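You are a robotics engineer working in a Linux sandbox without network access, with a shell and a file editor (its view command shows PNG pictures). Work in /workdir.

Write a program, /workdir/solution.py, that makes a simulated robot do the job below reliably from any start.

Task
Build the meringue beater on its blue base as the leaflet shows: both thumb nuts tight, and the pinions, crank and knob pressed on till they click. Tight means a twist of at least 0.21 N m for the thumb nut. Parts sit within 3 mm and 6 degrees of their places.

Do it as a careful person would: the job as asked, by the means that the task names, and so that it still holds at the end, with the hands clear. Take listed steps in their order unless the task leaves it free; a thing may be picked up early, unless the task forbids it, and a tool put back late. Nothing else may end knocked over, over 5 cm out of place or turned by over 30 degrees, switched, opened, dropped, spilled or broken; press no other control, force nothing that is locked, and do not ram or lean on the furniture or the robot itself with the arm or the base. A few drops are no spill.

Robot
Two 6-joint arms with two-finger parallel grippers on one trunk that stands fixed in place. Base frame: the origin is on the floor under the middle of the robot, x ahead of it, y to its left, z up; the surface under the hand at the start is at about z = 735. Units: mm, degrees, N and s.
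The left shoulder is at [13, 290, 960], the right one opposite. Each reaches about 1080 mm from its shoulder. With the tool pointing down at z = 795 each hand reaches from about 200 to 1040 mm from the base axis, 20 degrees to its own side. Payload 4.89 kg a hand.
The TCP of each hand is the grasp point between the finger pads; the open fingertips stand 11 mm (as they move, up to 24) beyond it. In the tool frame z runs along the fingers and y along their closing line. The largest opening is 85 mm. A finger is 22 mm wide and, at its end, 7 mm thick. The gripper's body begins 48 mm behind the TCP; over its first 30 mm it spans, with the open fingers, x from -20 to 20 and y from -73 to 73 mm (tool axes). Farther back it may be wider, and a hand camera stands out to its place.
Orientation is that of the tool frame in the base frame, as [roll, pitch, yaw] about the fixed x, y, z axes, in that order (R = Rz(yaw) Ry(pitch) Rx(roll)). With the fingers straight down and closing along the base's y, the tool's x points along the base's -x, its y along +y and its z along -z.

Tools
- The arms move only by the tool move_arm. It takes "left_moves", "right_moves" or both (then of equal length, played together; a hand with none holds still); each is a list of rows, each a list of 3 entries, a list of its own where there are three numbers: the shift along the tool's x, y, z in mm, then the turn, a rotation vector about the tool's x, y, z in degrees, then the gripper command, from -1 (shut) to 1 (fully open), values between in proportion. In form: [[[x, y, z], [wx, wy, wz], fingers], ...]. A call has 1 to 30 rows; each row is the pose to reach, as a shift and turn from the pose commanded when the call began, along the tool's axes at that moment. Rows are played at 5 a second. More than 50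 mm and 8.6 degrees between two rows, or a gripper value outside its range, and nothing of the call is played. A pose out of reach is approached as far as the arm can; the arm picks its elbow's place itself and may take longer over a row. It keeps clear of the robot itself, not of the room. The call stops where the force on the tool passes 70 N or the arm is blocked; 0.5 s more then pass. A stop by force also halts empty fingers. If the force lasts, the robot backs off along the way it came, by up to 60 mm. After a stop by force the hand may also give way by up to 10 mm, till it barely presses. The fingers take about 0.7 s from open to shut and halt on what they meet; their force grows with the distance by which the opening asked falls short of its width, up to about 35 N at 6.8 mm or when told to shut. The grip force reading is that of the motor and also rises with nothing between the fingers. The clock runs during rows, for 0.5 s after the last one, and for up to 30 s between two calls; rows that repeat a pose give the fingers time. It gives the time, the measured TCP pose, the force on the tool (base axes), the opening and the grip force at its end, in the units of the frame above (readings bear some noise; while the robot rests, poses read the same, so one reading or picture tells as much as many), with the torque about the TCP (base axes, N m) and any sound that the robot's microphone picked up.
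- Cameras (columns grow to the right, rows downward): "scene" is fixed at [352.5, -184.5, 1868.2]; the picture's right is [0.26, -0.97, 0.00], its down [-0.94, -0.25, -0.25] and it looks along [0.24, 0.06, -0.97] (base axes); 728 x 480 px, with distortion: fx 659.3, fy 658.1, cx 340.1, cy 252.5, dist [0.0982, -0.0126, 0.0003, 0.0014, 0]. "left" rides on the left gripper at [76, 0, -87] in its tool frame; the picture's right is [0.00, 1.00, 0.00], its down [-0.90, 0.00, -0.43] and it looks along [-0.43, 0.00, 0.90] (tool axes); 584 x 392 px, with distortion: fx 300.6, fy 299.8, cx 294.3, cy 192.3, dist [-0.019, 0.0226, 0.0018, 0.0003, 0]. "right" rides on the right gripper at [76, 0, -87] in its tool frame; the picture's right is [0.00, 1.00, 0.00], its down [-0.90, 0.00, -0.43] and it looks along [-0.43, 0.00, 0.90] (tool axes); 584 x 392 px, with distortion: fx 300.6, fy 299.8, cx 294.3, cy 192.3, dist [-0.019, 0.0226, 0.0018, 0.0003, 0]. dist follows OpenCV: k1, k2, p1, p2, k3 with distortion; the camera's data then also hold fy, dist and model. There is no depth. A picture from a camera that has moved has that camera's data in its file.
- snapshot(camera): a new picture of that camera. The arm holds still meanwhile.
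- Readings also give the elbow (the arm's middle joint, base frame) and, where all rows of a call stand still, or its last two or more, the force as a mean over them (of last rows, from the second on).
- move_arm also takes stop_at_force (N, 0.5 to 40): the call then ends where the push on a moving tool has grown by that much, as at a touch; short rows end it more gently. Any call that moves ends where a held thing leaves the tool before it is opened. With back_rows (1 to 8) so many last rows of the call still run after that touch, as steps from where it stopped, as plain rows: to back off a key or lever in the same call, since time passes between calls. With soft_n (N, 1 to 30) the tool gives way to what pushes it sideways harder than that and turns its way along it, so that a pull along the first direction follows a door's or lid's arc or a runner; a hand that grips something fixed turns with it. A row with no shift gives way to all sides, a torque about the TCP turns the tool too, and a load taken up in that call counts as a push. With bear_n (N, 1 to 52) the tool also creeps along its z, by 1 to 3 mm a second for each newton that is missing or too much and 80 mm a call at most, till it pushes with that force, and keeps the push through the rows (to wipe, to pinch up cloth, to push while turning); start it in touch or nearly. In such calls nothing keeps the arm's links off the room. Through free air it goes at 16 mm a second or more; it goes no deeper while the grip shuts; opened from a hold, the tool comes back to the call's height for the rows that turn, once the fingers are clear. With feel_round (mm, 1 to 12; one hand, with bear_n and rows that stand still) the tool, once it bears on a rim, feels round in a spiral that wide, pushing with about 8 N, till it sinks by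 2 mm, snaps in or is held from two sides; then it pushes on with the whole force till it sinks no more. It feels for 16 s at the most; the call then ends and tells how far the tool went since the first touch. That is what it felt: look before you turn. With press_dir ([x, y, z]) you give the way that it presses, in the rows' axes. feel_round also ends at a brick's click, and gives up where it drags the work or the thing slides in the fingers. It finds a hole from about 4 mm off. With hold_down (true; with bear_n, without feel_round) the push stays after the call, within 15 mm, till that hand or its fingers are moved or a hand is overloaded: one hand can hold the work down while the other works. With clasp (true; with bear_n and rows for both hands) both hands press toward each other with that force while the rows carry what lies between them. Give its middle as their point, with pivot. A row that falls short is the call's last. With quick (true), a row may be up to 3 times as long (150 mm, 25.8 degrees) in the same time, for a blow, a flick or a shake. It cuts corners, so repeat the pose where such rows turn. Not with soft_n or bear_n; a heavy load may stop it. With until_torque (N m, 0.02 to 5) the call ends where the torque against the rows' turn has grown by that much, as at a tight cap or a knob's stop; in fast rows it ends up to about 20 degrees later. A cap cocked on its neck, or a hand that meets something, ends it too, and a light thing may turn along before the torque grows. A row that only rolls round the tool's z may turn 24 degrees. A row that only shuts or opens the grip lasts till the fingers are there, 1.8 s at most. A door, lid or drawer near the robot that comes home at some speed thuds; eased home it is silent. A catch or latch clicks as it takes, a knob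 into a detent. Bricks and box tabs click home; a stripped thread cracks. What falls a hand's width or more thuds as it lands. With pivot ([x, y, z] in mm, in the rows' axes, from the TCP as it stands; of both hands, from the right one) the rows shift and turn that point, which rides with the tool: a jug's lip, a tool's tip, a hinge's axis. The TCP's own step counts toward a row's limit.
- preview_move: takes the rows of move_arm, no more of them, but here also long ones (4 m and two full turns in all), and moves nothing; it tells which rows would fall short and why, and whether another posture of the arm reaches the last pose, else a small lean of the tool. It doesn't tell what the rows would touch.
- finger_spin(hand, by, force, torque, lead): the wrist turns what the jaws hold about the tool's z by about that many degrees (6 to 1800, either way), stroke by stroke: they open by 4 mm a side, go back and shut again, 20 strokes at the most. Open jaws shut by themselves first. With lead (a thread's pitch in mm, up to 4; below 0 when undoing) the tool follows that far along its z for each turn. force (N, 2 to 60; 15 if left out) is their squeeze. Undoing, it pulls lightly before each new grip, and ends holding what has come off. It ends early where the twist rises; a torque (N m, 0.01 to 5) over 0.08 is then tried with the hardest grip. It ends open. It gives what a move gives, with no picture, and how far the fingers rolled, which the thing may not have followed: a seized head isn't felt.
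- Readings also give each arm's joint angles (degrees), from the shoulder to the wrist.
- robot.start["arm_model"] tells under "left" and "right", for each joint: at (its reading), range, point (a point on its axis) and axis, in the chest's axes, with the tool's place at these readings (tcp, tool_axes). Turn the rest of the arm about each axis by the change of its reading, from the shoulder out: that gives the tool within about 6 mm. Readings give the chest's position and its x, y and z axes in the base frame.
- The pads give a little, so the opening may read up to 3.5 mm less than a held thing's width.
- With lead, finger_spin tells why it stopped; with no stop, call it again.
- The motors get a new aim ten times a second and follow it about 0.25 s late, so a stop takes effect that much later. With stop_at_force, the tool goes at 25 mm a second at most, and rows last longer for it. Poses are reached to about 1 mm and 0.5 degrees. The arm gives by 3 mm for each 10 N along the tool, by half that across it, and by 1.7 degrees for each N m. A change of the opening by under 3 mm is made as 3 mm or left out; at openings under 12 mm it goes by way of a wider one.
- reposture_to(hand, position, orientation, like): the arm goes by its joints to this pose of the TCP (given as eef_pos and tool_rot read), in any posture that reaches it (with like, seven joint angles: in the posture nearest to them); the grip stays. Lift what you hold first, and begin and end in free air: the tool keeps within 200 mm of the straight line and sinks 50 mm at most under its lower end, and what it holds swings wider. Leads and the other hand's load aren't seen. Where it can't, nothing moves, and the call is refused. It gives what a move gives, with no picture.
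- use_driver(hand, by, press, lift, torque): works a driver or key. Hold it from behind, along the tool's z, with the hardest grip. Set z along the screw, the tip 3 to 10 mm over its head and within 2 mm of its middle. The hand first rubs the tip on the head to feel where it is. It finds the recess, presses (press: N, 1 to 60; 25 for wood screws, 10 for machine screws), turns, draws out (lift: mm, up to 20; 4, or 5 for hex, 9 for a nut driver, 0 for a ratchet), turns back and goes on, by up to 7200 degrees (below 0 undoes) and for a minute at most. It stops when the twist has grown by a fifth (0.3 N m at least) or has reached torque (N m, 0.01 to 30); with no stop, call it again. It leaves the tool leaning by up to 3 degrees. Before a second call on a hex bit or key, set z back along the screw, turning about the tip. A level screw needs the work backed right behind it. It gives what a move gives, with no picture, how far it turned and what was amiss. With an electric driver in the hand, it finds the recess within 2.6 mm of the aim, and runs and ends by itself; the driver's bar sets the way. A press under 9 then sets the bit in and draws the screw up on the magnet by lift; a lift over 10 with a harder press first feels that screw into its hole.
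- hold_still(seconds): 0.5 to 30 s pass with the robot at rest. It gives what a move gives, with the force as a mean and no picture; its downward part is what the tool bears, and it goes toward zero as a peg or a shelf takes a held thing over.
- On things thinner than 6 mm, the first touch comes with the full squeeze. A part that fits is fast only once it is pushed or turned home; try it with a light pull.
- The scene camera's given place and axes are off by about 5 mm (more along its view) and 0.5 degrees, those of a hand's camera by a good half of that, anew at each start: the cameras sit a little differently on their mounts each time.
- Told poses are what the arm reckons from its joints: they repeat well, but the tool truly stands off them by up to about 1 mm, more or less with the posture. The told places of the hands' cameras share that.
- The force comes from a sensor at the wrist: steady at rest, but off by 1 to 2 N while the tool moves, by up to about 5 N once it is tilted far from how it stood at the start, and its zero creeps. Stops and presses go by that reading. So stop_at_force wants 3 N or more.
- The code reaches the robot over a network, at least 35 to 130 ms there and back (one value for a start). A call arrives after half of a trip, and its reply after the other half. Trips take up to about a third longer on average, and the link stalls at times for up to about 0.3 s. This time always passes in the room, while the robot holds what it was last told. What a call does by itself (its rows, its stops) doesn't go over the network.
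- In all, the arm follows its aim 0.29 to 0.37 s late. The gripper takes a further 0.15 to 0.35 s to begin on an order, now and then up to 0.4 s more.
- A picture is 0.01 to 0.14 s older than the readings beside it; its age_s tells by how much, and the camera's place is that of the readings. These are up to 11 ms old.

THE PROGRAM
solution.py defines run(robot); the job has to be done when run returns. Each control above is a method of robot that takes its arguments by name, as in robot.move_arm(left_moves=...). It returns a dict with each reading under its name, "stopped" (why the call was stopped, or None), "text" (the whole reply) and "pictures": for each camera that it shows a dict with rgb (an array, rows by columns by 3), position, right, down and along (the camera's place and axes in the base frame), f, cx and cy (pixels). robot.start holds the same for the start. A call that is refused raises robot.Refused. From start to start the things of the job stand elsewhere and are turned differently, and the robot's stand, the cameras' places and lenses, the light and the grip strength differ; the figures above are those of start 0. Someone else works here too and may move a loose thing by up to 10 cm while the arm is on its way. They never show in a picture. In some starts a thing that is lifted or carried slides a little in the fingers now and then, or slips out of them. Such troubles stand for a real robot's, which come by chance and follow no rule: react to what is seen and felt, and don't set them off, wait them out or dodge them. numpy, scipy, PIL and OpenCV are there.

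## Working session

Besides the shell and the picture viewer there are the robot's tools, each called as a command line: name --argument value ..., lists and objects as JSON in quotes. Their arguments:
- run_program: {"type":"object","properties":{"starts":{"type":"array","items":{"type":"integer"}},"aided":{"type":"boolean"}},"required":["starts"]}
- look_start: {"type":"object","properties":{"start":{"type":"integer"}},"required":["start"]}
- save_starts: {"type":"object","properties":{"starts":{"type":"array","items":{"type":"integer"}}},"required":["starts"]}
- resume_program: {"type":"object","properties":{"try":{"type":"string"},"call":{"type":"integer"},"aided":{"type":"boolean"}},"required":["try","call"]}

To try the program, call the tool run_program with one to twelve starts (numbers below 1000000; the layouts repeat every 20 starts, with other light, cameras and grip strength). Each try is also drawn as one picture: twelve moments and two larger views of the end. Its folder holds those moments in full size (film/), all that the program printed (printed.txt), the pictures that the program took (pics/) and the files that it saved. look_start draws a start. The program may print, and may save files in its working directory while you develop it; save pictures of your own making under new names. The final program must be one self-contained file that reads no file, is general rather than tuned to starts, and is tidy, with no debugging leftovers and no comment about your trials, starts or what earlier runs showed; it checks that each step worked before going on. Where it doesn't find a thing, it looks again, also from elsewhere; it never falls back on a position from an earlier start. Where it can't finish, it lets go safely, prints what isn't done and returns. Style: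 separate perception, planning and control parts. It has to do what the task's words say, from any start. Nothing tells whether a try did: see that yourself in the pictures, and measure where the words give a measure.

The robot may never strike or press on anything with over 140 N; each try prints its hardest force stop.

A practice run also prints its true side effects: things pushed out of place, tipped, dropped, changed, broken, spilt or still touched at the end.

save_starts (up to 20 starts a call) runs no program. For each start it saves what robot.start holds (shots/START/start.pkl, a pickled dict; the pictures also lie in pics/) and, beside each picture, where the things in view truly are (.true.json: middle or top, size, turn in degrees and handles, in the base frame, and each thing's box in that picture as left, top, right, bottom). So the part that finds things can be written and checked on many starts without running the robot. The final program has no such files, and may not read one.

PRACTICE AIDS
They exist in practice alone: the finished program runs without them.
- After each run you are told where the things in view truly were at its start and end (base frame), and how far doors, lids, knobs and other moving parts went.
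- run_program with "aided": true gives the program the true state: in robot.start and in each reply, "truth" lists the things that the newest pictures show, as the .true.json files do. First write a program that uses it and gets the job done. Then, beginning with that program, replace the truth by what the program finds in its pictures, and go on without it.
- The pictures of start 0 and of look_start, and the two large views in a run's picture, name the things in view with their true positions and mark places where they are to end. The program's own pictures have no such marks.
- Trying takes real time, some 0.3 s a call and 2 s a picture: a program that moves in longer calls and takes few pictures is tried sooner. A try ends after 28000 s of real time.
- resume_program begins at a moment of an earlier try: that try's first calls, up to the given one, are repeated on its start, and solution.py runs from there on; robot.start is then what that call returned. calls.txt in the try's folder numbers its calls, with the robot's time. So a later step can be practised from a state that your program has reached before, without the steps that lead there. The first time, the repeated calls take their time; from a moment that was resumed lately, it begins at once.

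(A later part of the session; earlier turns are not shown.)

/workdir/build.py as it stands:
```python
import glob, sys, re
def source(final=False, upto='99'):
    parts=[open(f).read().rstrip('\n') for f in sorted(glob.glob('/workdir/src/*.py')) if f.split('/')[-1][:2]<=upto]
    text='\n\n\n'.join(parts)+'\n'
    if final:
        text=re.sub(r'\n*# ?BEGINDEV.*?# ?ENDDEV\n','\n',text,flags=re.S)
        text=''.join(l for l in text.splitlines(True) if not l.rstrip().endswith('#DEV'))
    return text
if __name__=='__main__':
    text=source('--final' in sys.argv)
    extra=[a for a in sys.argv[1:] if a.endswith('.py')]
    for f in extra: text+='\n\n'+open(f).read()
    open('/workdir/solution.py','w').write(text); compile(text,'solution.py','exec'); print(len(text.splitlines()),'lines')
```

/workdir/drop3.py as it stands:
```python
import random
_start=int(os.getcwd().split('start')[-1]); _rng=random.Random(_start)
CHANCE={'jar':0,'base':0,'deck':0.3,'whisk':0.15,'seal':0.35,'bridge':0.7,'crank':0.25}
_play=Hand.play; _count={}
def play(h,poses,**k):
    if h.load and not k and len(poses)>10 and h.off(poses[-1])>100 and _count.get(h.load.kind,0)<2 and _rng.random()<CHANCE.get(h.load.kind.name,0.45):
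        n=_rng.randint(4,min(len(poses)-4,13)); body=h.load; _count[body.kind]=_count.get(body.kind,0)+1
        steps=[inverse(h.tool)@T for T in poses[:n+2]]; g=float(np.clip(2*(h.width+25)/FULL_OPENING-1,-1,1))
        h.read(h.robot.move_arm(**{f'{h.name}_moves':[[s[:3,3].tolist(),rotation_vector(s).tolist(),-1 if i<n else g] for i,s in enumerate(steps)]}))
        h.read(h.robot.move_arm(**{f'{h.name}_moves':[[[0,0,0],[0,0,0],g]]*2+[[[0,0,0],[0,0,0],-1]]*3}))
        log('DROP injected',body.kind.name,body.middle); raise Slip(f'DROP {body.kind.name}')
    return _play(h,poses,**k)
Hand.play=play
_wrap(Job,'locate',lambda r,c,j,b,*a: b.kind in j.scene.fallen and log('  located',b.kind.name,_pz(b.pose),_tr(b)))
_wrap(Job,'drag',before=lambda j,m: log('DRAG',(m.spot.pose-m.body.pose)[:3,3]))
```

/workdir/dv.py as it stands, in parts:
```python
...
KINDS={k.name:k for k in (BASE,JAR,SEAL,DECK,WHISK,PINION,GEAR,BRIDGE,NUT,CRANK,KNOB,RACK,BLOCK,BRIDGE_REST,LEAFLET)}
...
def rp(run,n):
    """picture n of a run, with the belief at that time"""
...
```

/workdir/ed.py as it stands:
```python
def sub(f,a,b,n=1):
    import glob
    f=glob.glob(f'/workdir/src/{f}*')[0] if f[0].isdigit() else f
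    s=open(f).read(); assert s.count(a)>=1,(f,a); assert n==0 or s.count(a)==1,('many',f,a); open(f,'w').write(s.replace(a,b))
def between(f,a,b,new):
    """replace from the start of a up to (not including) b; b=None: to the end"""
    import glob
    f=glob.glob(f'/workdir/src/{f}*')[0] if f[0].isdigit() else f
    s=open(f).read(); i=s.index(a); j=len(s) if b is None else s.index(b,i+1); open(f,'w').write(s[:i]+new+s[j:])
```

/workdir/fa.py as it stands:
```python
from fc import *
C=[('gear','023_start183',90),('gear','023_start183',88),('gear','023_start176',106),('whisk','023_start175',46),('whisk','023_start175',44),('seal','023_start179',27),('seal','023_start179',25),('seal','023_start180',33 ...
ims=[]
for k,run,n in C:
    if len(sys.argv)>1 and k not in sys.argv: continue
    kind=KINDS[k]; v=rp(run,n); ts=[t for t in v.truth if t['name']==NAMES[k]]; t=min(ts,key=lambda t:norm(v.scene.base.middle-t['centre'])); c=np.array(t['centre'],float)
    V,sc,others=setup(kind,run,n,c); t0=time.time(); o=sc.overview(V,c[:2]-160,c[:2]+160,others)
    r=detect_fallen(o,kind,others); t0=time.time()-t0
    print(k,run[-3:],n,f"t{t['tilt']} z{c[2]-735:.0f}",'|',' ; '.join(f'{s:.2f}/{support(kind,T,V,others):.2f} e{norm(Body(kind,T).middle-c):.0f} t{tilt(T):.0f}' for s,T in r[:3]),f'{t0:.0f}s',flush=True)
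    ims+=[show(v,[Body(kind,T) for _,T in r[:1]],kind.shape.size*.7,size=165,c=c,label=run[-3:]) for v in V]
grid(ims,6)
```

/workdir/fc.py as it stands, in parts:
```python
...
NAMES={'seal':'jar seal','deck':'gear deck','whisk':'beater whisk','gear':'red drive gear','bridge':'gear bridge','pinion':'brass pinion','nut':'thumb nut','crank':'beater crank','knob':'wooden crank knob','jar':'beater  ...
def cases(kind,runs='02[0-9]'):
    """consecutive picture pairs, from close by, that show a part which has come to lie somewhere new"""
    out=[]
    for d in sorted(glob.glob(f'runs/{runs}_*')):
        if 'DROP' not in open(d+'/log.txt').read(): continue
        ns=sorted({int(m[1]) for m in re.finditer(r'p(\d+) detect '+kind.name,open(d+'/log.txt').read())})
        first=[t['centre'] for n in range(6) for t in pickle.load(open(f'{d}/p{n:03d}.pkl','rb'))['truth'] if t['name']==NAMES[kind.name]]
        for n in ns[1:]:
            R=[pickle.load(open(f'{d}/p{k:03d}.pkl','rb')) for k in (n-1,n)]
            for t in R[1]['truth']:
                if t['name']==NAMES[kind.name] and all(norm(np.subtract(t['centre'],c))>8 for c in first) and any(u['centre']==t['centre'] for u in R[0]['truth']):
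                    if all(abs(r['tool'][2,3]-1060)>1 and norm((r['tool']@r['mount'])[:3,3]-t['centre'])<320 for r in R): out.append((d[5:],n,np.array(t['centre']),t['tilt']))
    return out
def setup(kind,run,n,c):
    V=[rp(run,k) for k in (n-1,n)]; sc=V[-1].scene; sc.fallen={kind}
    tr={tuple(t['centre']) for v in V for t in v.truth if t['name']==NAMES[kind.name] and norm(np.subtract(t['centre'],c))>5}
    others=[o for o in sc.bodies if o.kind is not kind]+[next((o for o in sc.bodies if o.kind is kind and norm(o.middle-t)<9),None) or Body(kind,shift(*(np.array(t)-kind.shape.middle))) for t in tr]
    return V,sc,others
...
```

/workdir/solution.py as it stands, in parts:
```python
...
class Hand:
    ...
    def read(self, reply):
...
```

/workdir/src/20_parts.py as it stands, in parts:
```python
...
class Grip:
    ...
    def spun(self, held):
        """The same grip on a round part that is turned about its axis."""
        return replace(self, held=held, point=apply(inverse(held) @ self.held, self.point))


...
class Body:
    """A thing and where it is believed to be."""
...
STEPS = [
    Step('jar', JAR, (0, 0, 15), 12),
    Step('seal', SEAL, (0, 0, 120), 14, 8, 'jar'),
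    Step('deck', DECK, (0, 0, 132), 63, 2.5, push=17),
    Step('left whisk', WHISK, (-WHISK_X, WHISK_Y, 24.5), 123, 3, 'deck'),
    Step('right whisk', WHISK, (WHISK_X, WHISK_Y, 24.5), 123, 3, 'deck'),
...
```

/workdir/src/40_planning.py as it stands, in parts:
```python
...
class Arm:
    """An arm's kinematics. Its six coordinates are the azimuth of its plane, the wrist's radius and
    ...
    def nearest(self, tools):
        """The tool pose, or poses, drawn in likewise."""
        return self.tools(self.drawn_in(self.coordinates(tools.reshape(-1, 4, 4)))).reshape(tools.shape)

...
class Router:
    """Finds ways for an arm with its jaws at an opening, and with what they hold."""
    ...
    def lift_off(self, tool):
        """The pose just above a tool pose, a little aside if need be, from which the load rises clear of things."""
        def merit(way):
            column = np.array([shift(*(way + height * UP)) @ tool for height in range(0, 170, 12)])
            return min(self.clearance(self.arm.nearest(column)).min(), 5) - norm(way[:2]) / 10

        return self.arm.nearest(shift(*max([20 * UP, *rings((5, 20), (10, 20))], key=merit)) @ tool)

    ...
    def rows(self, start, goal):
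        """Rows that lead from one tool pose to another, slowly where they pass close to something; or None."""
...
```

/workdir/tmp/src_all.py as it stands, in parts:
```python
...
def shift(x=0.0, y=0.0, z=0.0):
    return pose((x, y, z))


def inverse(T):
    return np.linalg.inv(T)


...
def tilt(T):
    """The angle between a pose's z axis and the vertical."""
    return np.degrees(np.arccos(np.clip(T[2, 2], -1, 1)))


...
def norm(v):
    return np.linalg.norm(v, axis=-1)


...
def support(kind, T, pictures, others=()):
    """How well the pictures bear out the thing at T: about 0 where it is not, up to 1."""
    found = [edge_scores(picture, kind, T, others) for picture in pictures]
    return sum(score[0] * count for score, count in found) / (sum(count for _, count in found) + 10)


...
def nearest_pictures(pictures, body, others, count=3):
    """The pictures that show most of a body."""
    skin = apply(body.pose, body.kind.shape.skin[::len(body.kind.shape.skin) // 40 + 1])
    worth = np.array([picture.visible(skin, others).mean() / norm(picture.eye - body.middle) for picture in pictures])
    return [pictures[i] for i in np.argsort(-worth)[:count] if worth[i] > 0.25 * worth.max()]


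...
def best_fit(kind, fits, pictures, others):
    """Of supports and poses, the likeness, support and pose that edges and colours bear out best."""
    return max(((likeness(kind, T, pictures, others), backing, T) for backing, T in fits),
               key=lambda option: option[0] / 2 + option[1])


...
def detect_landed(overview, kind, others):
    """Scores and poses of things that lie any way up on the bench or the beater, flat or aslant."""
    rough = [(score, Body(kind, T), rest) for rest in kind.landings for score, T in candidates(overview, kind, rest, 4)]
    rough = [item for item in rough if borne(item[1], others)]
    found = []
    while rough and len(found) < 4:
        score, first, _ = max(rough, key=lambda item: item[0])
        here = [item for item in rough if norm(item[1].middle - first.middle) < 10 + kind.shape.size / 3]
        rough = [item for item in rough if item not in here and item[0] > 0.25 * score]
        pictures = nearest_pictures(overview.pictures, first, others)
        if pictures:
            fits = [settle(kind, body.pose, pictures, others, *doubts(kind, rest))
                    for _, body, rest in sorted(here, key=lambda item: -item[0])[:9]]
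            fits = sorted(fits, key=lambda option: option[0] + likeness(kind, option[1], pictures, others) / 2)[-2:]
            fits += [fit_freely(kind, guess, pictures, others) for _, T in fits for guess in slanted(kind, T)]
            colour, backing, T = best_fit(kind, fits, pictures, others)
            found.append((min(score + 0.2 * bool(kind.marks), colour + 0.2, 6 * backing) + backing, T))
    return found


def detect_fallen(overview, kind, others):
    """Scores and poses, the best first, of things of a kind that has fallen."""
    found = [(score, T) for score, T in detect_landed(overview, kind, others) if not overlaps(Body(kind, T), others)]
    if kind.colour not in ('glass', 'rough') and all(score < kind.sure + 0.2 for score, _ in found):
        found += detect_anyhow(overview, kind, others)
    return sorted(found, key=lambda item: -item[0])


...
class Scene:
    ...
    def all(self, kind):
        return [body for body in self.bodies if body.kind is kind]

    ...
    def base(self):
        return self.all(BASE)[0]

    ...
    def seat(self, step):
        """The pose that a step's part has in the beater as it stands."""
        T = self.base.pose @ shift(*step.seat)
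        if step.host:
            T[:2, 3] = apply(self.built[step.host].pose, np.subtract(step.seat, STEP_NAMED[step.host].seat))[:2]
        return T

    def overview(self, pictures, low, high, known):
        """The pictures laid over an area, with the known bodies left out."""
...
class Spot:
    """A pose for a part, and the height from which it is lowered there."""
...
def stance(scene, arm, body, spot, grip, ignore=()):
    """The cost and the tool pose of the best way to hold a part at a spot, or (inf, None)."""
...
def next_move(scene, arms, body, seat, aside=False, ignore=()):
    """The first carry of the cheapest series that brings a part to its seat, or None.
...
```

```bash
cd /workdir && kill -- -$(cat /tmp/bash_jobs.1000/6b8a993e8785/pid); python3 - <<'E'
from ed import *
sub('36','''            colour, backing, T = best_fit(kind, fits, pictures, others)
''','''            colour, backing, T = best_fit(kind, fits, pictures, others)
            backing = min(backing, support(kind, T, nearest_pictures(overview.pictures, Body(kind, T), others), others))
''')
sub('fc.py',"if t['name']==NAMES[kind.name] and all(norm(np.subtract(t['centre'],c))>8","if t['name']==NAMES[kind.name] and not (t['tilt']<3 and t['centre'][2]>825) and all(norm(np.subtract(t['centre'],c))>8")
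E
cat > t8.py <<'E'
from fc import *
arms=[Arm(1),Arm(-1)]
for k,run,n,st in [('gear','023_start183',88,7),('gear','023_start176',106,7),('whisk','023_start175',46,3),('seal','023_start179',27,1),('seal','023_start180',31,1),('seal','022_start163',25,1)]:
    kind=KINDS[k]; v=rp(run,n); t=min([t for t in v.truth if t['name']==NAMES[k]],key=lambda t:norm(v.scene.base.middle-t['centre'])); c=np.array(t['centre'],float)
    V,sc,others=setup(kind,run,n,c); r=detect_fallen(sc.overview(V,c[:2]-160,c[:2]+160,others),kind,others)
    out=' ; '.join(f'{s:.2f} e{norm(Body(kind,T).middle-c):.0f} t{tilt(T):.0f}' for s,T in r[:2])
    b=Body(kind,min(r,key=lambda x:norm(Body(kind,x[1]).middle-c))[1]); sc.bodies=others+[b]; st=STEPS[st]
    for i in range(4):
        m=next_move(sc,arms,b,Spot(sc.seat(st),st.rise,seat=True))
        if not m: out+=' NONE'; break
        g=m.grip.spun(inverse(m.pick)@b.pose); R=Router(sc,m.arm,g.width,b,g.held); a=R.lift_off(m.pick)
        goal=m.arm.nearest(shift(z=max(st.rise+22,205-st.seat[2]) if m.spot.seat else 45)@stance(sc,m.arm,b,m.spot,g)[1]); rows=R.rows(a,goal)
        out+=f' | lean{g.lean} w{g.width} c{m.cost:.0f} lift{(a-m.pick)[:2,3].round()} rows {rows and len(rows)}'
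        b.pose=m.spot.pose if m.spot.settled is None else m.spot.settled
        if m.spot.seat: break
    print(k,run[-3:],out,flush=True)
E
timeout 550 python3 t8.py 2>&1 | head -c 2000
```

```text
gear 183 1.04 e1 t0 | lean30 w11 c9 lift[-9. -4.] rows 16
gear 176 1.00 e1 t129 | lean88 w54.5 c22 lift[ 0. -0.] rows 28 | lean0 w11 c5 lift[-0.  0.] rows 16
whisk 175 0.92 e166 t90 ; 0.66 e13 t98 | lean87 w5 c30 lift[0. 0.] rows 22 | lean30 w8 c12 lift[ 0. -0.] rows 26
seal 179 1.29 e1 t45 ; 0.32 e94 t0 | lean0 w8.8 c12 lift[-7.  7.] rows 35
seal 180 1.37 e1 t67 ; 0.37 e99 t10 | lean15 w8.8 c14 lift[-2.  5.] rows 30
seal 163 1.17 e0 t61 ; 0.24 e138 t180 | lean15 w8.8 c14 lift[7. 7.] rows 29
```

```bash
cd /workdir && tail -2 drop3.py >> hooks.py && head -n -2 drop3.py > tmp/d && mv tmp/d drop3.py
python3 build.py hooks.py && python3 -c "import ast;ast.parse(open('solution.py').read())"; df -h /workdir | tail -1
```

```text
2595 lines
/dev/vda        252G  4.0G   78G   5% /
```

run_program --starts '[200,203,204,212,215,216,217,218,219,211,201,208]' --aided true

```text
start 200: the program ran to its end; ended at 1830 s after 658 calls; force stops 0; side effects: none; picture: runs/024_start200/film.png
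truly, at the start (base frame, mm): beater base middle [681.0, -56.0, 829.0], turned -89.0 degrees; beater jar middle [477.0, 150.0, 791.0], turned 88.0 degrees; jar seal middle [720.0, 150.0, 741.0], turned -96.0 degrees; gear deck middle [731.0, -307.0, 752.0], turned -93.0 degrees; beater whisk middle [577.0, 204.0, 752.0], turned -123.0 degrees; beater whisk middle [784.0, 182.0, 805.0], turned -165.0 degrees; red drive gear middle [525.0, -447.0, 763.0], turned 151.0 degrees; gear bridge middle [615.0, -305.0, 754.0], turned -90.0 degrees; brass pinion middle [578.0, 68.0, 743.0], turned 165.0 degrees; brass pinion middle [565.0, -131.0, 743.0], turned 48.0 degrees; thumb nut middle [572.0, 159.0, 743.0], turned -10.0 degrees; thumb nut middle [521.0, -8.0, 743.0], turned 145.0 degrees; beater crank middle [410.0, -201.0, 744.0], turned 50.0 degrees; wooden crank knob middle [816.0, 394.0, 746.0], turned -92.0 degrees; bridge rest middle [609.0, -305.0, 743.0], turned -90.0 degrees; whisk rack middle [685.0, 305.0, 800.0], turned -90.0 degrees
truly, at the end (base frame, mm): beater base middle [680.0, -56.0, 829.0], turned -89.0 degrees; beater jar middle [681.0, -57.0, 806.0], turned 56.0 degrees; jar seal middle [681.0, -57.0, 861.0], turned -139.0 degrees; gear deck middle [681.0, -56.0, 884.0], turned -89.0 degrees; beater whisk middle [669.0, -77.0, 829.0], turned -14.0 degrees; beater whisk middle [669.0, -35.0, 829.0], turned -111.0 degrees; red drive gear middle [701.0, -56.0, 897.0], turned 167.0 degrees; gear bridge middle [692.0, -56.0, 904.0], turned -89.0 degrees; brass pinion middle [669.0, -35.0, 891.0], turned 141.0 degrees; brass pinion middle [669.0, -77.0, 891.0], turned 100.0 degrees; thumb nut middle [679.0, 26.0, 915.0], turned -108.0 degrees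; thumb nut middle [681.0, -138.0, 915.0], turned -162.0 degrees; beater crank middle [701.0, -81.0, 924.0], turned -88.0 degrees; wooden crank knob middle [702.0, -106.0, 936.0], turned 108.0 degrees
Trouble: the whisk cannot be taken that way.
Trouble: the whisk is not where it was.
Trouble: the whisk cannot be found or taken.
Trouble: the whisk cannot be found or taken.
Trouble: the beater is not where it was.
The beater is built.
sim 1830s cpu 307s pics 170

start 203: the program ran to its end; ended at 1275 s after 432 calls; force stops 0; side effects: none; picture: runs/024_start203/film.png
truly, at the start (base frame, mm): beater base middle [679.0, -57.0, 829.0], turned -90.0 degrees; beater jar middle [547.0, 396.0, 791.0], turned 25.0 degrees; jar seal middle [693.0, 143.0, 741.0], turned -105.0 degrees; gear deck middle [739.0, -307.0, 752.0], turned -95.0 degrees; beater whisk middle [771.0, 184.0, 805.0], turned -127.0 degrees; beater whisk middle [785.0, 18.0, 805.0], turned 3.0 degrees; red drive gear middle [451.0, -176.0, 763.0], turned 151.0 degrees; gear bridge middle [631.0, -290.0, 754.0], turned -90.0 degrees; brass pinion middle [451.0, -100.0, 743.0], turned 104.0 degrees; brass pinion middle [499.0, 189.0, 743.0], turned -110.0 degrees; thumb nut middle [555.0, -360.0, 743.0], turned 159.0 degrees; thumb nut middle [543.0, -21.0, 743.0], turned 30.0 degrees; beater crank middle [453.0, -278.0, 744.0], turned 41.0 degrees; wooden crank knob middle [328.0, 49.0, 746.0], turned 116.0 degrees; whisk rack middle [685.0, 305.0, 800.0], turned -90.0 degrees; bridge rest middle [625.0, -290.0, 743.0], turned -90.0 degrees
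truly, at the end (base frame, mm): beater base middle [679.0, -57.0, 829.0], turned -90.0 degrees; beater jar middle [680.0, -57.0, 806.0], turned -37.0 degrees; gear deck middle [679.0, -57.0, 884.0], turned -90.0 degrees; beater whisk middle [668.0, -36.0, 829.0], turned -138.0 degrees; beater whisk middle [668.0, -77.0, 829.0], turned 37.0 degrees; red drive gear middle [699.0, -58.0, 897.0], turned -179.0 degrees; gear bridge middle [691.0, -57.0, 904.0], turned -90.0 degrees; brass pinion middle [668.0, -77.0, 891.0], turned 46.0 degrees; brass pinion middle [668.0, -36.0, 891.0], turned -124.0 degrees; thumb nut middle [679.0, 25.0, 915.0], turned 130.0 degrees; thumb nut middle [679.0, -139.0, 915.0], turned 65.0 degrees; beater crank middle [700.0, -82.0, 923.0], turned -89.0 degrees; wooden crank knob middle [700.0, -108.0, 936.0], turned -165.0 degrees
The beater is built.
sim 1274s cpu 167s pics 102

start 204: the program ran to its end; ended at 1472 s after 498 calls; force stops 0; side effects: none; picture: runs/024_start204/film.png
truly, at the start (base frame, mm): beater base middle [700.0, -33.0, 829.0], turned -91.0 degrees; beater jar middle [513.0, 371.0, 791.0], turned 79.0 degrees; jar seal middle [679.0, 190.0, 741.0], turned -88.0 degrees; gear deck middle [736.0, -310.0, 752.0], turned -85.0 degrees; beater whisk middle [490.0, 217.0, 805.0], turned 7.0 degrees; beater whisk middle [696.0, 372.0, 805.0], turned -41.0 degrees; red drive gear middle [447.0, -35.0, 763.0], turned 51.0 degrees; gear bridge middle [615.0, -299.0, 754.0], turned -84.0 degrees; brass pinion middle [461.0, -156.0, 743.0], turned 165.0 degrees; brass pinion middle [531.0, 143.0, 743.0], turned -9.0 degrees; thumb nut middle [420.0, -211.0, 743.0], turned -52.0 degrees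; thumb nut middle [462.0, -336.0, 743.0], turned 21.0 degrees; beater crank middle [570.0, -52.0, 744.0], turned 33.0 degrees; wooden crank knob middle [568.0, 22.0, 746.0], turned -5.0 degrees; bridge rest middle [609.0, -299.0, 743.0], turned -84.0 degrees; gear block middle [537.0, -225.0, 744.0], turned -90.0 degrees
truly, at the end (base frame, mm): beater base middle [700.0, -33.0, 829.0], turned -91.0 degrees; beater jar middle [700.0, -34.0, 806.0], turned 34.0 degrees; jar seal middle [700.0, -34.0, 861.0], turned -102.0 degrees; gear deck middle [700.0, -33.0, 884.0], turned -91.0 degrees; beater whisk middle [689.0, -12.0, 829.0], turned -7.0 degrees; beater whisk middle [688.0, -53.0, 829.0], turned -155.0 degrees; red drive gear middle [720.0, -34.0, 897.0], turned 14.0 degrees; gear bridge middle [711.0, -34.0, 904.0], turned -91.0 degrees; brass pinion middle [688.0, -53.0, 891.0], turned -130.0 degrees; brass pinion middle [689.0, -12.0, 891.0], turned -27.0 degrees; thumb nut middle [698.0, -115.0, 915.0], turned -11.0 degrees; thumb nut middle [701.0, 49.0, 915.0], turned -45.0 degrees; beater crank middle [719.0, -59.0, 923.0], turned -91.0 degrees; wooden crank knob middle [718.0, -85.0, 936.0], turned 78.0 degrees
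Trouble: the crank cannot be taken that way.
The beater is built.
sim 1472s cpu 222s pics 116

start 212: the program ran to its end; ended at 1600 s after 515 calls; force stops 0; side effects: none; picture: runs/024_start212/film.png
truly, at the start (base frame, mm): beater base middle [682.0, -56.0, 829.0], turned -87.0 degrees; beater jar middle [468.0, 53.0, 791.0], turned 98.0 degrees; jar seal middle [744.0, 152.0, 741.0], turned -102.0 degrees; gear deck middle [738.0, -295.0, 752.0], turned -94.0 degrees; beater whisk middle [464.0, 276.0, 805.0], turned -80.0 degrees; beater whisk middle [667.0, 191.0, 805.0], turned 107.0 degrees; red drive gear middle [401.0, -252.0, 763.0], turned -173.0 degrees; gear bridge middle [615.0, -290.0, 754.0], turned -93.0 degrees; brass pinion middle [788.0, -82.0, 743.0], turned -123.0 degrees; brass pinion middle [512.0, -83.0, 743.0], turned 50.0 degrees; thumb nut middle [559.0, 54.0, 743.0], turned -89.0 degrees; thumb nut middle [380.0, -92.0, 743.0], turned 124.0 degrees; beater crank middle [478.0, -317.0, 744.0], turned 7.0 degrees; wooden crank knob middle [484.0, 402.0, 746.0], turned 22.0 degrees; bridge rest middle [609.0, -290.0, 743.0], turned -93.0 degrees; gear block middle [537.0, -225.0, 744.0], turned -90.0 degrees
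truly, at the end (base frame, mm): beater base middle [682.0, -56.0, 829.0], turned -87.0 degrees; beater jar middle [682.0, -56.0, 806.0], turned 89.0 degrees; jar seal middle [682.0, -56.0, 861.0], turned -178.0 degrees; gear deck middle [682.0, -56.0, 884.0], turned -87.0 degrees; beater whisk middle [669.0, -35.0, 829.0], turned -67.0 degrees; beater whisk middle [671.0, -77.0, 829.0], turned 88.0 degrees; red drive gear middle [702.0, -55.0, 897.0], turned -117.0 degrees; gear bridge middle [694.0, -55.0, 904.0], turned -87.0 degrees; brass pinion middle [671.0, -77.0, 891.0], turned 119.0 degrees; brass pinion middle [669.0, -35.0, 891.0], turned 103.0 degrees; thumb nut middle [686.0, -138.0, 915.0], turned 19.0 degrees; thumb nut middle [677.0, 26.0, 915.0], turned 81.0 degrees; beater crank middle [703.0, -79.0, 924.0], turned -87.0 degrees; wooden crank knob middle [705.0, -105.0, 936.0], turned -62.0 degrees
Trouble: the knob cannot be taken that way.
Trouble: the beater is not where it was.
The beater is built.
sim 1600s cpu 264s pics 126

start 215: the program ran to its end; ended at 1925 s after 604 calls; force stops 0; side effects: none; picture: runs/024_start215/film.png
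truly, at the start (base frame, mm): beater base middle [769.0, -30.0, 829.0], turned -94.0 degrees; beater jar middle [649.0, 157.0, 791.0], turned 174.0 degrees; jar seal middle [783.0, 155.0, 741.0], turned -92.0 degrees; gear deck middle [839.0, -299.0, 752.0], turned -90.0 degrees; beater whisk middle [766.0, 136.0, 805.0], turned -105.0 degrees; beater whisk middle [644.0, 351.0, 805.0], turned -155.0 degrees; red drive gear middle [650.0, -96.0, 763.0], turned -8.0 degrees; gear bridge middle [734.0, -278.0, 754.0], turned -90.0 degrees; brass pinion middle [709.0, 268.0, 743.0], turned 145.0 degrees; brass pinion middle [437.0, 118.0, 743.0], turned -90.0 degrees; thumb nut middle [662.0, -283.0, 743.0], turned -26.0 degrees; thumb nut middle [515.0, 157.0, 743.0], turned 127.0 degrees; beater crank middle [604.0, -384.0, 744.0], turned -129.0 degrees; wooden crank knob middle [660.0, -29.0, 746.0], turned 96.0 degrees; whisk rack middle [785.0, 305.0, 800.0], turned -90.0 degrees; gear block middle [637.0, -225.0, 744.0], turned -90.0 degrees
truly, at the end (base frame, mm): beater base middle [769.0, -29.0, 829.0], turned -94.0 degrees; beater jar middle [769.0, -30.0, 806.0], turned 158.0 degrees; jar seal middle [769.0, -30.0, 861.0], turned -95.0 degrees; gear deck middle [769.0, -29.0, 884.0], turned -94.0 degrees; beater whisk middle [756.0, -49.0, 829.0], turned -79.0 degrees; beater whisk middle [759.0, -8.0, 829.0], turned 177.0 degrees; red drive gear middle [789.0, -31.0, 897.0], turned -79.0 degrees; gear bridge middle [780.0, -31.0, 904.0], turned -94.0 degrees; brass pinion middle [756.0, -49.0, 891.0], turned -120.0 degrees; brass pinion middle [759.0, -8.0, 891.0], turned -156.0 degrees; thumb nut middle [763.0, -111.0, 915.0], turned 106.0 degrees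; thumb nut middle [775.0, 52.0, 915.0], turned 146.0 degrees; beater crank middle [565.0, 22.0, 745.0], turned 78.0 degrees; wooden crank knob middle [501.0, -139.0, 753.0], turned -101.0 degrees
Trouble: the crank slipped out of the fingers.
Trouble: the crank is not where it was.
Trouble: the crank cannot be taken that way.
Trouble: the crank cannot be found or taken.
Trouble: the crank cannot be taken that way.
Trouble: the crank does not go in.
Trouble: the crank is not where it was.
Trouble: the crank cannot be found or taken.
Trouble: the crank is not where it was.
Trouble: the crank cannot be taken that way.
Gave up: the crank cannot be taken that way.
Not done: crank, knob.
sim 1925s cpu 495s pics 169

start 216: the program ran to its end; ended at 1447 s after 473 calls; force stops 0; side effects: none; picture: runs/024_start216/film.png
truly, at the start (base frame, mm): beater base middle [775.0, -82.0, 829.0], turned -90.0 degrees; beater jar middle [462.0, -72.0, 791.0], turned 98.0 degrees; jar seal middle [744.0, 105.0, 741.0], turned 101.0 degrees; gear deck middle [847.0, -301.0, 752.0], turned -87.0 degrees; beater whisk middle [755.0, 370.0, 805.0], turned 116.0 degrees; beater whisk middle [803.0, 72.0, 805.0], turned 129.0 degrees; red drive gear middle [628.0, -182.0, 763.0], turned 23.0 degrees; gear bridge middle [727.0, -366.0, 754.0], turned -84.0 degrees; brass pinion middle [606.0, 1.0, 743.0], turned -4.0 degrees; brass pinion middle [566.0, -64.0, 743.0], turned 117.0 degrees; thumb nut middle [596.0, -385.0, 743.0], turned 66.0 degrees; thumb nut middle [885.0, -31.0, 743.0], turned -139.0 degrees; beater crank middle [492.0, -310.0, 744.0], turned 94.0 degrees; wooden crank knob middle [599.0, 172.0, 746.0], turned 35.0 degrees; whisk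 rack middle [785.0, 255.0, 800.0], turned -90.0 degrees; gear block middle [637.0, -275.0, 744.0], turned -90.0 degrees
truly, at the end (base frame, mm): beater base middle [775.0, -82.0, 829.0], turned -90.0 degrees; beater jar middle [775.0, -81.0, 806.0], turned 99.0 degrees; jar seal middle [775.0, -81.0, 861.0], turned 101.0 degrees; gear deck middle [775.0, -82.0, 884.0], turned -90.0 degrees; beater whisk middle [763.0, -61.0, 829.0], turned 2.0 degrees; beater whisk middle [763.0, -103.0, 829.0], turned 65.0 degrees; red drive gear middle [795.0, -82.0, 897.0], turned -30.0 degrees; gear bridge middle [787.0, -82.0, 904.0], turned -90.0 degrees; brass pinion middle [763.0, -103.0, 891.0], turned 22.0 degrees; brass pinion middle [763.0, -61.0, 891.0], turned 75.0 degrees; thumb nut middle [775.0, 0.0, 915.0], turned 130.0 degrees; thumb nut middle [775.0, -164.0, 915.0], turned -90.0 degrees; beater crank middle [795.0, -106.0, 924.0], turned -91.0 degrees; wooden crank knob middle [794.0, -131.0, 937.0], turned -90.0 degrees
The beater is built.
sim 1447s cpu 207s pics 114

start 217: the program ran to its end; ended at 1558 s after 516 calls; force stops 0; side effects: none; picture: runs/024_start217/film.png
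truly, at the start (base frame, mm): beater base middle [755.0, -39.0, 829.0], turned -88.0 degrees; beater jar middle [464.0, 4.0, 791.0], turned 93.0 degrees; jar seal middle [800.0, 146.0, 741.0], turned -86.0 degrees; gear deck middle [791.0, -263.0, 752.0], turned -87.0 degrees; beater whisk middle [537.0, 238.0, 805.0], turned -7.0 degrees; beater whisk middle [803.0, 167.0, 805.0], turned -180.0 degrees; red drive gear middle [465.0, -282.0, 763.0], turned 78.0 degrees; gear bridge middle [672.0, -310.0, 754.0], turned -83.0 degrees; brass pinion middle [599.0, 17.0, 743.0], turned 94.0 degrees; brass pinion middle [456.0, 113.0, 743.0], turned 134.0 degrees; thumb nut middle [630.0, 74.0, 743.0], turned -6.0 degrees; thumb nut middle [550.0, -134.0, 743.0], turned -26.0 degrees; beater crank middle [677.0, -496.0, 744.0], turned -63.0 degrees; wooden crank knob middle [630.0, 316.0, 746.0], turned 131.0 degrees; bridge rest middle [667.0, -310.0, 743.0], turned -83.0 degrees; gear block middle [587.0, -225.0, 744.0], turned -90.0 degrees
truly, at the end (base frame, mm): beater base middle [755.0, -39.0, 829.0], turned -88.0 degrees; beater jar middle [756.0, -39.0, 806.0], turned 99.0 degrees; jar seal middle [756.0, -39.0, 861.0], turned 99.0 degrees; gear deck middle [756.0, -40.0, 884.0], turned -88.0 degrees; beater whisk middle [743.0, -19.0, 829.0], turned -54.0 degrees; beater whisk middle [745.0, -61.0, 829.0], turned 137.0 degrees; red drive gear middle [776.0, -38.0, 897.0], turned 79.0 degrees; gear bridge middle [767.0, -38.0, 904.0], turned -88.0 degrees; brass pinion middle [745.0, -61.0, 891.0], turned 92.0 degrees; brass pinion middle [743.0, -19.0, 891.0], turned 125.0 degrees; thumb nut middle [759.0, -121.0, 915.0], turned 43.0 degrees; thumb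 nut middle [752.0, 43.0, 915.0], turned -128.0 degrees; beater crank middle [777.0, -61.0, 924.0], turned -87.0 degrees; wooden crank knob middle [778.0, -87.0, 938.0], turned -177.0 degrees
ARMPRESS hardest press of base, trunk or arm so far: 61 N
Trouble: the fingers met something on their way in.
The beater is built.
sim 1558s cpu 233s pics 125

start 218: the program ran to its end; ended at 1391 s after 475 calls; force stops 0; side effects: none; picture: runs/024_start218/film.png
truly, at the start (base frame, mm): beater base middle [850.0, -41.0, 829.0], turned -100.0 degrees; beater jar middle [710.0, 199.0, 791.0], turned 101.0 degrees; jar seal middle [846.0, 159.0, 741.0], turned -87.0 degrees; gear deck middle [879.0, -295.0, 752.0], turned -91.0 degrees; beater whisk middle [604.0, 161.0, 805.0], turned 77.0 degrees; beater whisk middle [691.0, 325.0, 805.0], turned -45.0 degrees; red drive gear middle [584.0, -9.0, 763.0], turned -175.0 degrees; gear bridge middle [781.0, -290.0, 754.0], turned -90.0 degrees; brass pinion middle [691.0, -113.0, 743.0], turned -98.0 degrees; brass pinion middle [586.0, -325.0, 743.0], turned -105.0 degrees; thumb nut middle [576.0, -181.0, 743.0], turned -67.0 degrees; thumb nut middle [570.0, -265.0, 743.0], turned 178.0 degrees; beater crank middle [798.0, -491.0, 744.0], turned -28.0 degrees; wooden crank knob middle [656.0, 54.0, 746.0], turned 5.0 degrees; gear block middle [687.0, -225.0, 744.0], turned -90.0 degrees; whisk rack middle [835.0, 305.0, 800.0], turned -90.0 degrees
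truly, at the end (base frame, mm): beater base middle [828.0, -43.0, 829.0], turned -100.0 degrees; beater jar middle [828.0, -44.0, 806.0], turned -25.0 degrees; jar seal middle [828.0, -44.0, 861.0], turned -153.0 degrees; gear deck middle [829.0, -43.0, 884.0], turned -100.0 degrees; beater whisk middle [821.0, -20.0, 829.0], turned 88.0 degrees; beater whisk middle [814.0, -61.0, 829.0], turned -28.0 degrees; red drive gear middle [848.0, -47.0, 897.0], turned 141.0 degrees; gear bridge middle [839.0, -45.0, 904.0], turned -100.0 degrees; brass pinion middle [814.0, -61.0, 891.0], turned -27.0 degrees; brass pinion middle [821.0, -20.0, 891.0], turned -26.0 degrees; thumb nut middle [843.0, 38.0, 915.0], turned 6.0 degrees; thumb nut middle [814.0, -124.0, 915.0], turned -112.0 degrees; beater crank middle [844.0, -70.0, 924.0], turned -97.0 degrees; wooden crank knob middle [841.0, -96.0, 937.0], turned -84.0 degrees
The beater is built.
sim 1391s cpu 202s pics 118

start 219: the program ran to its end; ended at 1488 s after 495 calls; force stops 0; side effects: none; picture: runs/024_start219/film.png
truly, at the start (base frame, mm): beater base middle [690.0, -52.0, 829.0], turned -94.0 degrees; beater jar middle [451.0, 226.0, 791.0], turned -159.0 degrees; jar seal middle [699.0, 144.0, 741.0], turned -104.0 degrees; gear deck middle [779.0, -391.0, 752.0], turned -110.0 degrees; beater whisk middle [590.0, 197.0, 805.0], turned -174.0 degrees; beater whisk middle [461.0, 69.0, 805.0], turned -159.0 degrees; red drive gear middle [443.0, -375.0, 763.0], turned -177.0 degrees; gear bridge middle [627.0, -308.0, 754.0], turned -79.0 degrees; brass pinion middle [565.0, 93.0, 743.0], turned -110.0 degrees; brass pinion middle [539.0, -114.0, 743.0], turned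 -161.0 degrees; thumb nut middle [391.0, -107.0, 743.0], turned 100.0 degrees; thumb nut middle [486.0, -64.0, 743.0], turned -169.0 degrees; beater crank middle [443.0, -265.0, 744.0], turned -46.0 degrees; wooden crank knob middle [544.0, 26.0, 746.0], turned 104.0 degrees; whisk rack middle [685.0, 305.0, 800.0], turned -90.0 degrees; bridge rest middle [622.0, -309.0, 743.0], turned -79.0 degrees
truly, at the end (base frame, mm): beater base middle [691.0, -52.0, 829.0], turned -94.0 degrees; beater jar middle [691.0, -53.0, 806.0], turned 166.0 degrees; jar seal middle [691.0, -52.0, 861.0], turned 30.0 degrees; gear deck middle [691.0, -52.0, 884.0], turned -94.0 degrees; beater whisk middle [678.0, -72.0, 829.0], turned 59.0 degrees; beater whisk middle [681.0, -30.0, 829.0], turned -179.0 degrees; red drive gear middle [711.0, -54.0, 897.0], turned -107.0 degrees; gear bridge middle [703.0, -53.0, 904.0], turned -94.0 degrees; brass pinion middle [678.0, -72.0, 891.0], turned -141.0 degrees; brass pinion middle [681.0, -30.0, 891.0], turned -118.0 degrees; thumb nut middle [697.0, 29.0, 915.0], turned 157.0 degrees; thumb nut middle [684.0, -134.0, 915.0], turned -140.0 degrees; beater crank middle [709.0, -78.0, 924.0], turned -94.0 degrees; wooden crank knob middle [708.0, -103.0, 937.0], turned -125.0 degrees
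Trouble: the beater is not where it was.
The beater is built.
sim 1488s cpu 239s pics 119

start 211: the program ran to its end; ended at 1153 s after 467 calls; force stops 0; side effects: none; picture: runs/024_start211/film.png
truly, at the start (base frame, mm): beater base middle [878.0, -100.0, 829.0], turned -87.0 degrees; beater jar middle [635.0, -132.0, 791.0], turned -174.0 degrees; jar seal middle [942.0, 100.0, 741.0], turned -171.0 degrees; gear deck middle [942.0, -329.0, 752.0], turned -97.0 degrees; beater whisk middle [787.0, 216.0, 753.0], turned 112.0 degrees; beater whisk middle [798.0, 286.0, 805.0], turned -138.0 degrees; red drive gear middle [637.0, -1.0, 763.0], turned -57.0 degrees; gear bridge middle [831.0, -340.0, 754.0], turned -90.0 degrees; brass pinion middle [639.0, 148.0, 743.0], turned 159.0 degrees; brass pinion middle [992.0, -145.0, 743.0], turned -116.0 degrees; thumb nut middle [763.0, 92.0, 743.0], turned -98.0 degrees; thumb nut middle [690.0, 87.0, 743.0], turned 24.0 degrees; beater crank middle [724.0, -364.0, 744.0], turned -45.0 degrees; wooden crank knob middle [843.0, 61.0, 746.0], turned -91.0 degrees; gear block middle [737.0, -275.0, 744.0], turned -90.0 degrees; bridge rest middle [825.0, -340.0, 743.0], turned -90.0 degrees
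truly, at the end (base frame, mm): beater base middle [845.0, -105.0, 829.0], turned -88.0 degrees; beater jar middle [845.0, -105.0, 806.0], turned -160.0 degrees; jar seal middle [845.0, -105.0, 861.0], turned 161.0 degrees; gear deck middle [846.0, -105.0, 884.0], turned -88.0 degrees; beater whisk middle [835.0, -126.0, 829.0], turned -78.0 degrees; beater whisk middle [834.0, -84.0, 829.0], turned -172.0 degrees; red drive gear middle [637.0, -1.0, 763.0], turned -57.0 degrees; gear bridge middle [831.0, -340.0, 754.0], turned -90.0 degrees; brass pinion middle [834.0, -84.0, 891.0], turned 142.0 degrees; brass pinion middle [1005.0, -124.0, 743.0], turned -115.0 degrees; thumb nut middle [763.0, 92.0, 743.0], turned -98.0 degrees; thumb nut middle [690.0, 87.0, 743.0], turned 24.0 degrees; beater crank middle [724.0, -364.0, 744.0], turned -45.0 degrees; wooden crank knob middle [841.0, 61.0, 746.0], turned -139.0 degrees
Trouble: the fingers missed the pinion.
Trouble: the fingers missed the pinion.
Trouble: the pinion cannot be taken that way.
Trouble: the pinion cannot be found or taken.
Trouble: the pinion cannot be found or taken.
Trouble: the pinion cannot be found or taken.
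Trouble: the pinion cannot be found or taken.
Trouble: the fingers missed the pinion.
Trouble: the pinion cannot be found or taken.
Trouble: the pinion cannot be found or taken.
Gave up: the pinion cannot be found or taken.
Not done: right pinion, drive gear, bridge, left thumb nut, right thumb nut, crank, knob.
sim 1153s cpu 253s pics 161

start 201: the program ran to its end; ended at 1704 s after 561 calls; force stops 0; side effects: none; picture: runs/024_start201/film.png
truly, at the start (base frame, mm): beater base middle [760.0, -109.0, 829.0], turned -90.0 degrees; beater jar middle [588.0, 114.0, 791.0], turned 51.0 degrees; jar seal middle [673.0, 345.0, 741.0], turned 0.0 degrees; gear deck middle [845.0, -336.0, 752.0], turned -87.0 degrees; beater whisk middle [901.0, 261.0, 805.0], turned 164.0 degrees; beater whisk middle [721.0, 367.0, 753.0], turned -66.0 degrees; red drive gear middle [556.0, -163.0, 763.0], turned -175.0 degrees; gear bridge middle [731.0, -340.0, 754.0], turned -90.0 degrees; brass pinion middle [655.0, -335.0, 743.0], turned 164.0 degrees; brass pinion middle [548.0, -66.0, 743.0], turned -99.0 degrees; thumb nut middle [872.0, -55.0, 743.0], turned 76.0 degrees; thumb nut middle [561.0, -284.0, 743.0], turned 29.0 degrees; beater crank middle [487.0, -275.0, 744.0], turned -76.0 degrees; wooden crank knob middle [840.0, 58.0, 746.0], turned 135.0 degrees; gear block middle [637.0, -275.0, 744.0], turned -90.0 degrees; bridge rest middle [725.0, -340.0, 743.0], turned -90.0 degrees
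truly, at the end (base frame, mm): beater base middle [760.0, -109.0, 829.0], turned -90.0 degrees; beater jar middle [761.0, -110.0, 806.0], turned 27.0 degrees; gear deck middle [760.0, -109.0, 884.0], turned -90.0 degrees; beater whisk middle [748.0, -88.0, 829.0], turned 165.0 degrees; beater whisk middle [748.0, -129.0, 829.0], turned -95.0 degrees; red drive gear middle [780.0, -110.0, 897.0], turned 167.0 degrees; gear bridge middle [771.0, -110.0, 904.0], turned -90.0 degrees; brass pinion middle [748.0, -129.0, 891.0], turned -84.0 degrees; brass pinion middle [748.0, -88.0, 891.0], turned -16.0 degrees; thumb nut middle [761.0, -191.0, 915.0], turned 67.0 degrees; thumb nut middle [759.0, -27.0, 915.0], turned 1.0 degrees; beater crank middle [780.0, -134.0, 923.0], turned -89.0 degrees; wooden crank knob middle [780.0, -160.0, 936.0], turned -149.0 degrees
Trouble: the fingers met something on their way in.
Trouble: the pinion slipped out of the fingers.
Trouble: the crank slipped out of the fingers.
The beater is built.
sim 1704s cpu 300s pics 142

start 208: the program ran to its end; ended at 2717 s after 719 calls; force stops 0; side effects: none; picture: runs/024_start208/film.png
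truly, at the start (base frame, mm): beater base middle [820.0, -95.0, 829.0], turned -92.0 degrees; beater jar middle [546.0, 107.0, 791.0], turned 22.0 degrees; jar seal middle [873.0, 111.0, 741.0], turned -91.0 degrees; gear deck middle [890.0, -335.0, 752.0], turned -90.0 degrees; beater whisk middle [877.0, 112.0, 805.0], turned 58.0 degrees; beater whisk middle [769.0, 57.0, 805.0], turned 30.0 degrees; red drive gear middle [613.0, -120.0, 763.0], turned -94.0 degrees; gear bridge middle [778.0, -359.0, 754.0], turned -87.0 degrees; brass pinion middle [741.0, 127.0, 743.0], turned -106.0 degrees; brass pinion middle [928.0, -198.0, 743.0], turned -66.0 degrees; thumb nut middle [622.0, 8.0, 743.0], turned -78.0 degrees; thumb nut middle [695.0, -353.0, 743.0], turned -87.0 degrees; beater crank middle [550.0, -404.0, 744.0], turned 9.0 degrees; wooden crank knob middle [928.0, -47.0, 746.0], turned 8.0 degrees; bridge rest middle [773.0, -359.0, 743.0], turned -87.0 degrees; gear block middle [687.0, -275.0, 744.0], turned -90.0 degrees
truly, at the end (base frame, mm): beater base middle [820.0, -95.0, 829.0], turned -92.0 degrees; beater jar middle [821.0, -95.0, 806.0], turned 19.0 degrees; jar seal middle [821.0, -95.0, 861.0], turned 41.0 degrees; gear deck middle [821.0, -95.0, 884.0], turned -92.0 degrees; beater whisk middle [809.0, -116.0, 829.0], turned -1.0 degrees; beater whisk middle [810.0, -74.0, 829.0], turned 41.0 degrees; red drive gear middle [840.0, -96.0, 897.0], turned -107.0 degrees; gear bridge middle [831.0, -95.0, 904.0], turned -92.0 degrees; brass pinion middle [810.0, -74.0, 891.0], turned -95.0 degrees; brass pinion middle [809.0, -116.0, 891.0], turned -45.0 degrees; thumb nut middle [823.0, -13.0, 915.0], turned -141.0 degrees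; thumb nut middle [817.0, -177.0, 915.0], turned 20.0 degrees; beater crank middle [839.0, -119.0, 924.0], turned -93.0 degrees; wooden crank knob middle [952.0, -76.0, 746.0], turned 158.0 degrees
Trouble: the knob has moved.
Trouble: the knob has moved.
Trouble: the fingers missed the knob.
Trouble: the knob cannot be taken that way.
Trouble: the crank has moved.
Trouble: the crank cannot be taken that way.
Trouble: the knob cannot be found or taken.
Trouble: the knob cannot be found or taken.
Trouble: the knob cannot be found or taken.
Trouble: the knob cannot be found or taken.
Trouble: the knob cannot be found or taken.
Trouble: the knob cannot be found or taken.
Trouble: the knob cannot be found or taken.
Trouble: the knob cannot be found or taken.
Trouble: the knob cannot be found or taken.
Trouble: the knob cannot be found or taken.
Gave up: the knob cannot be found or taken.
Not done: knob.
sim 2717s cpu 807s pics 244
```

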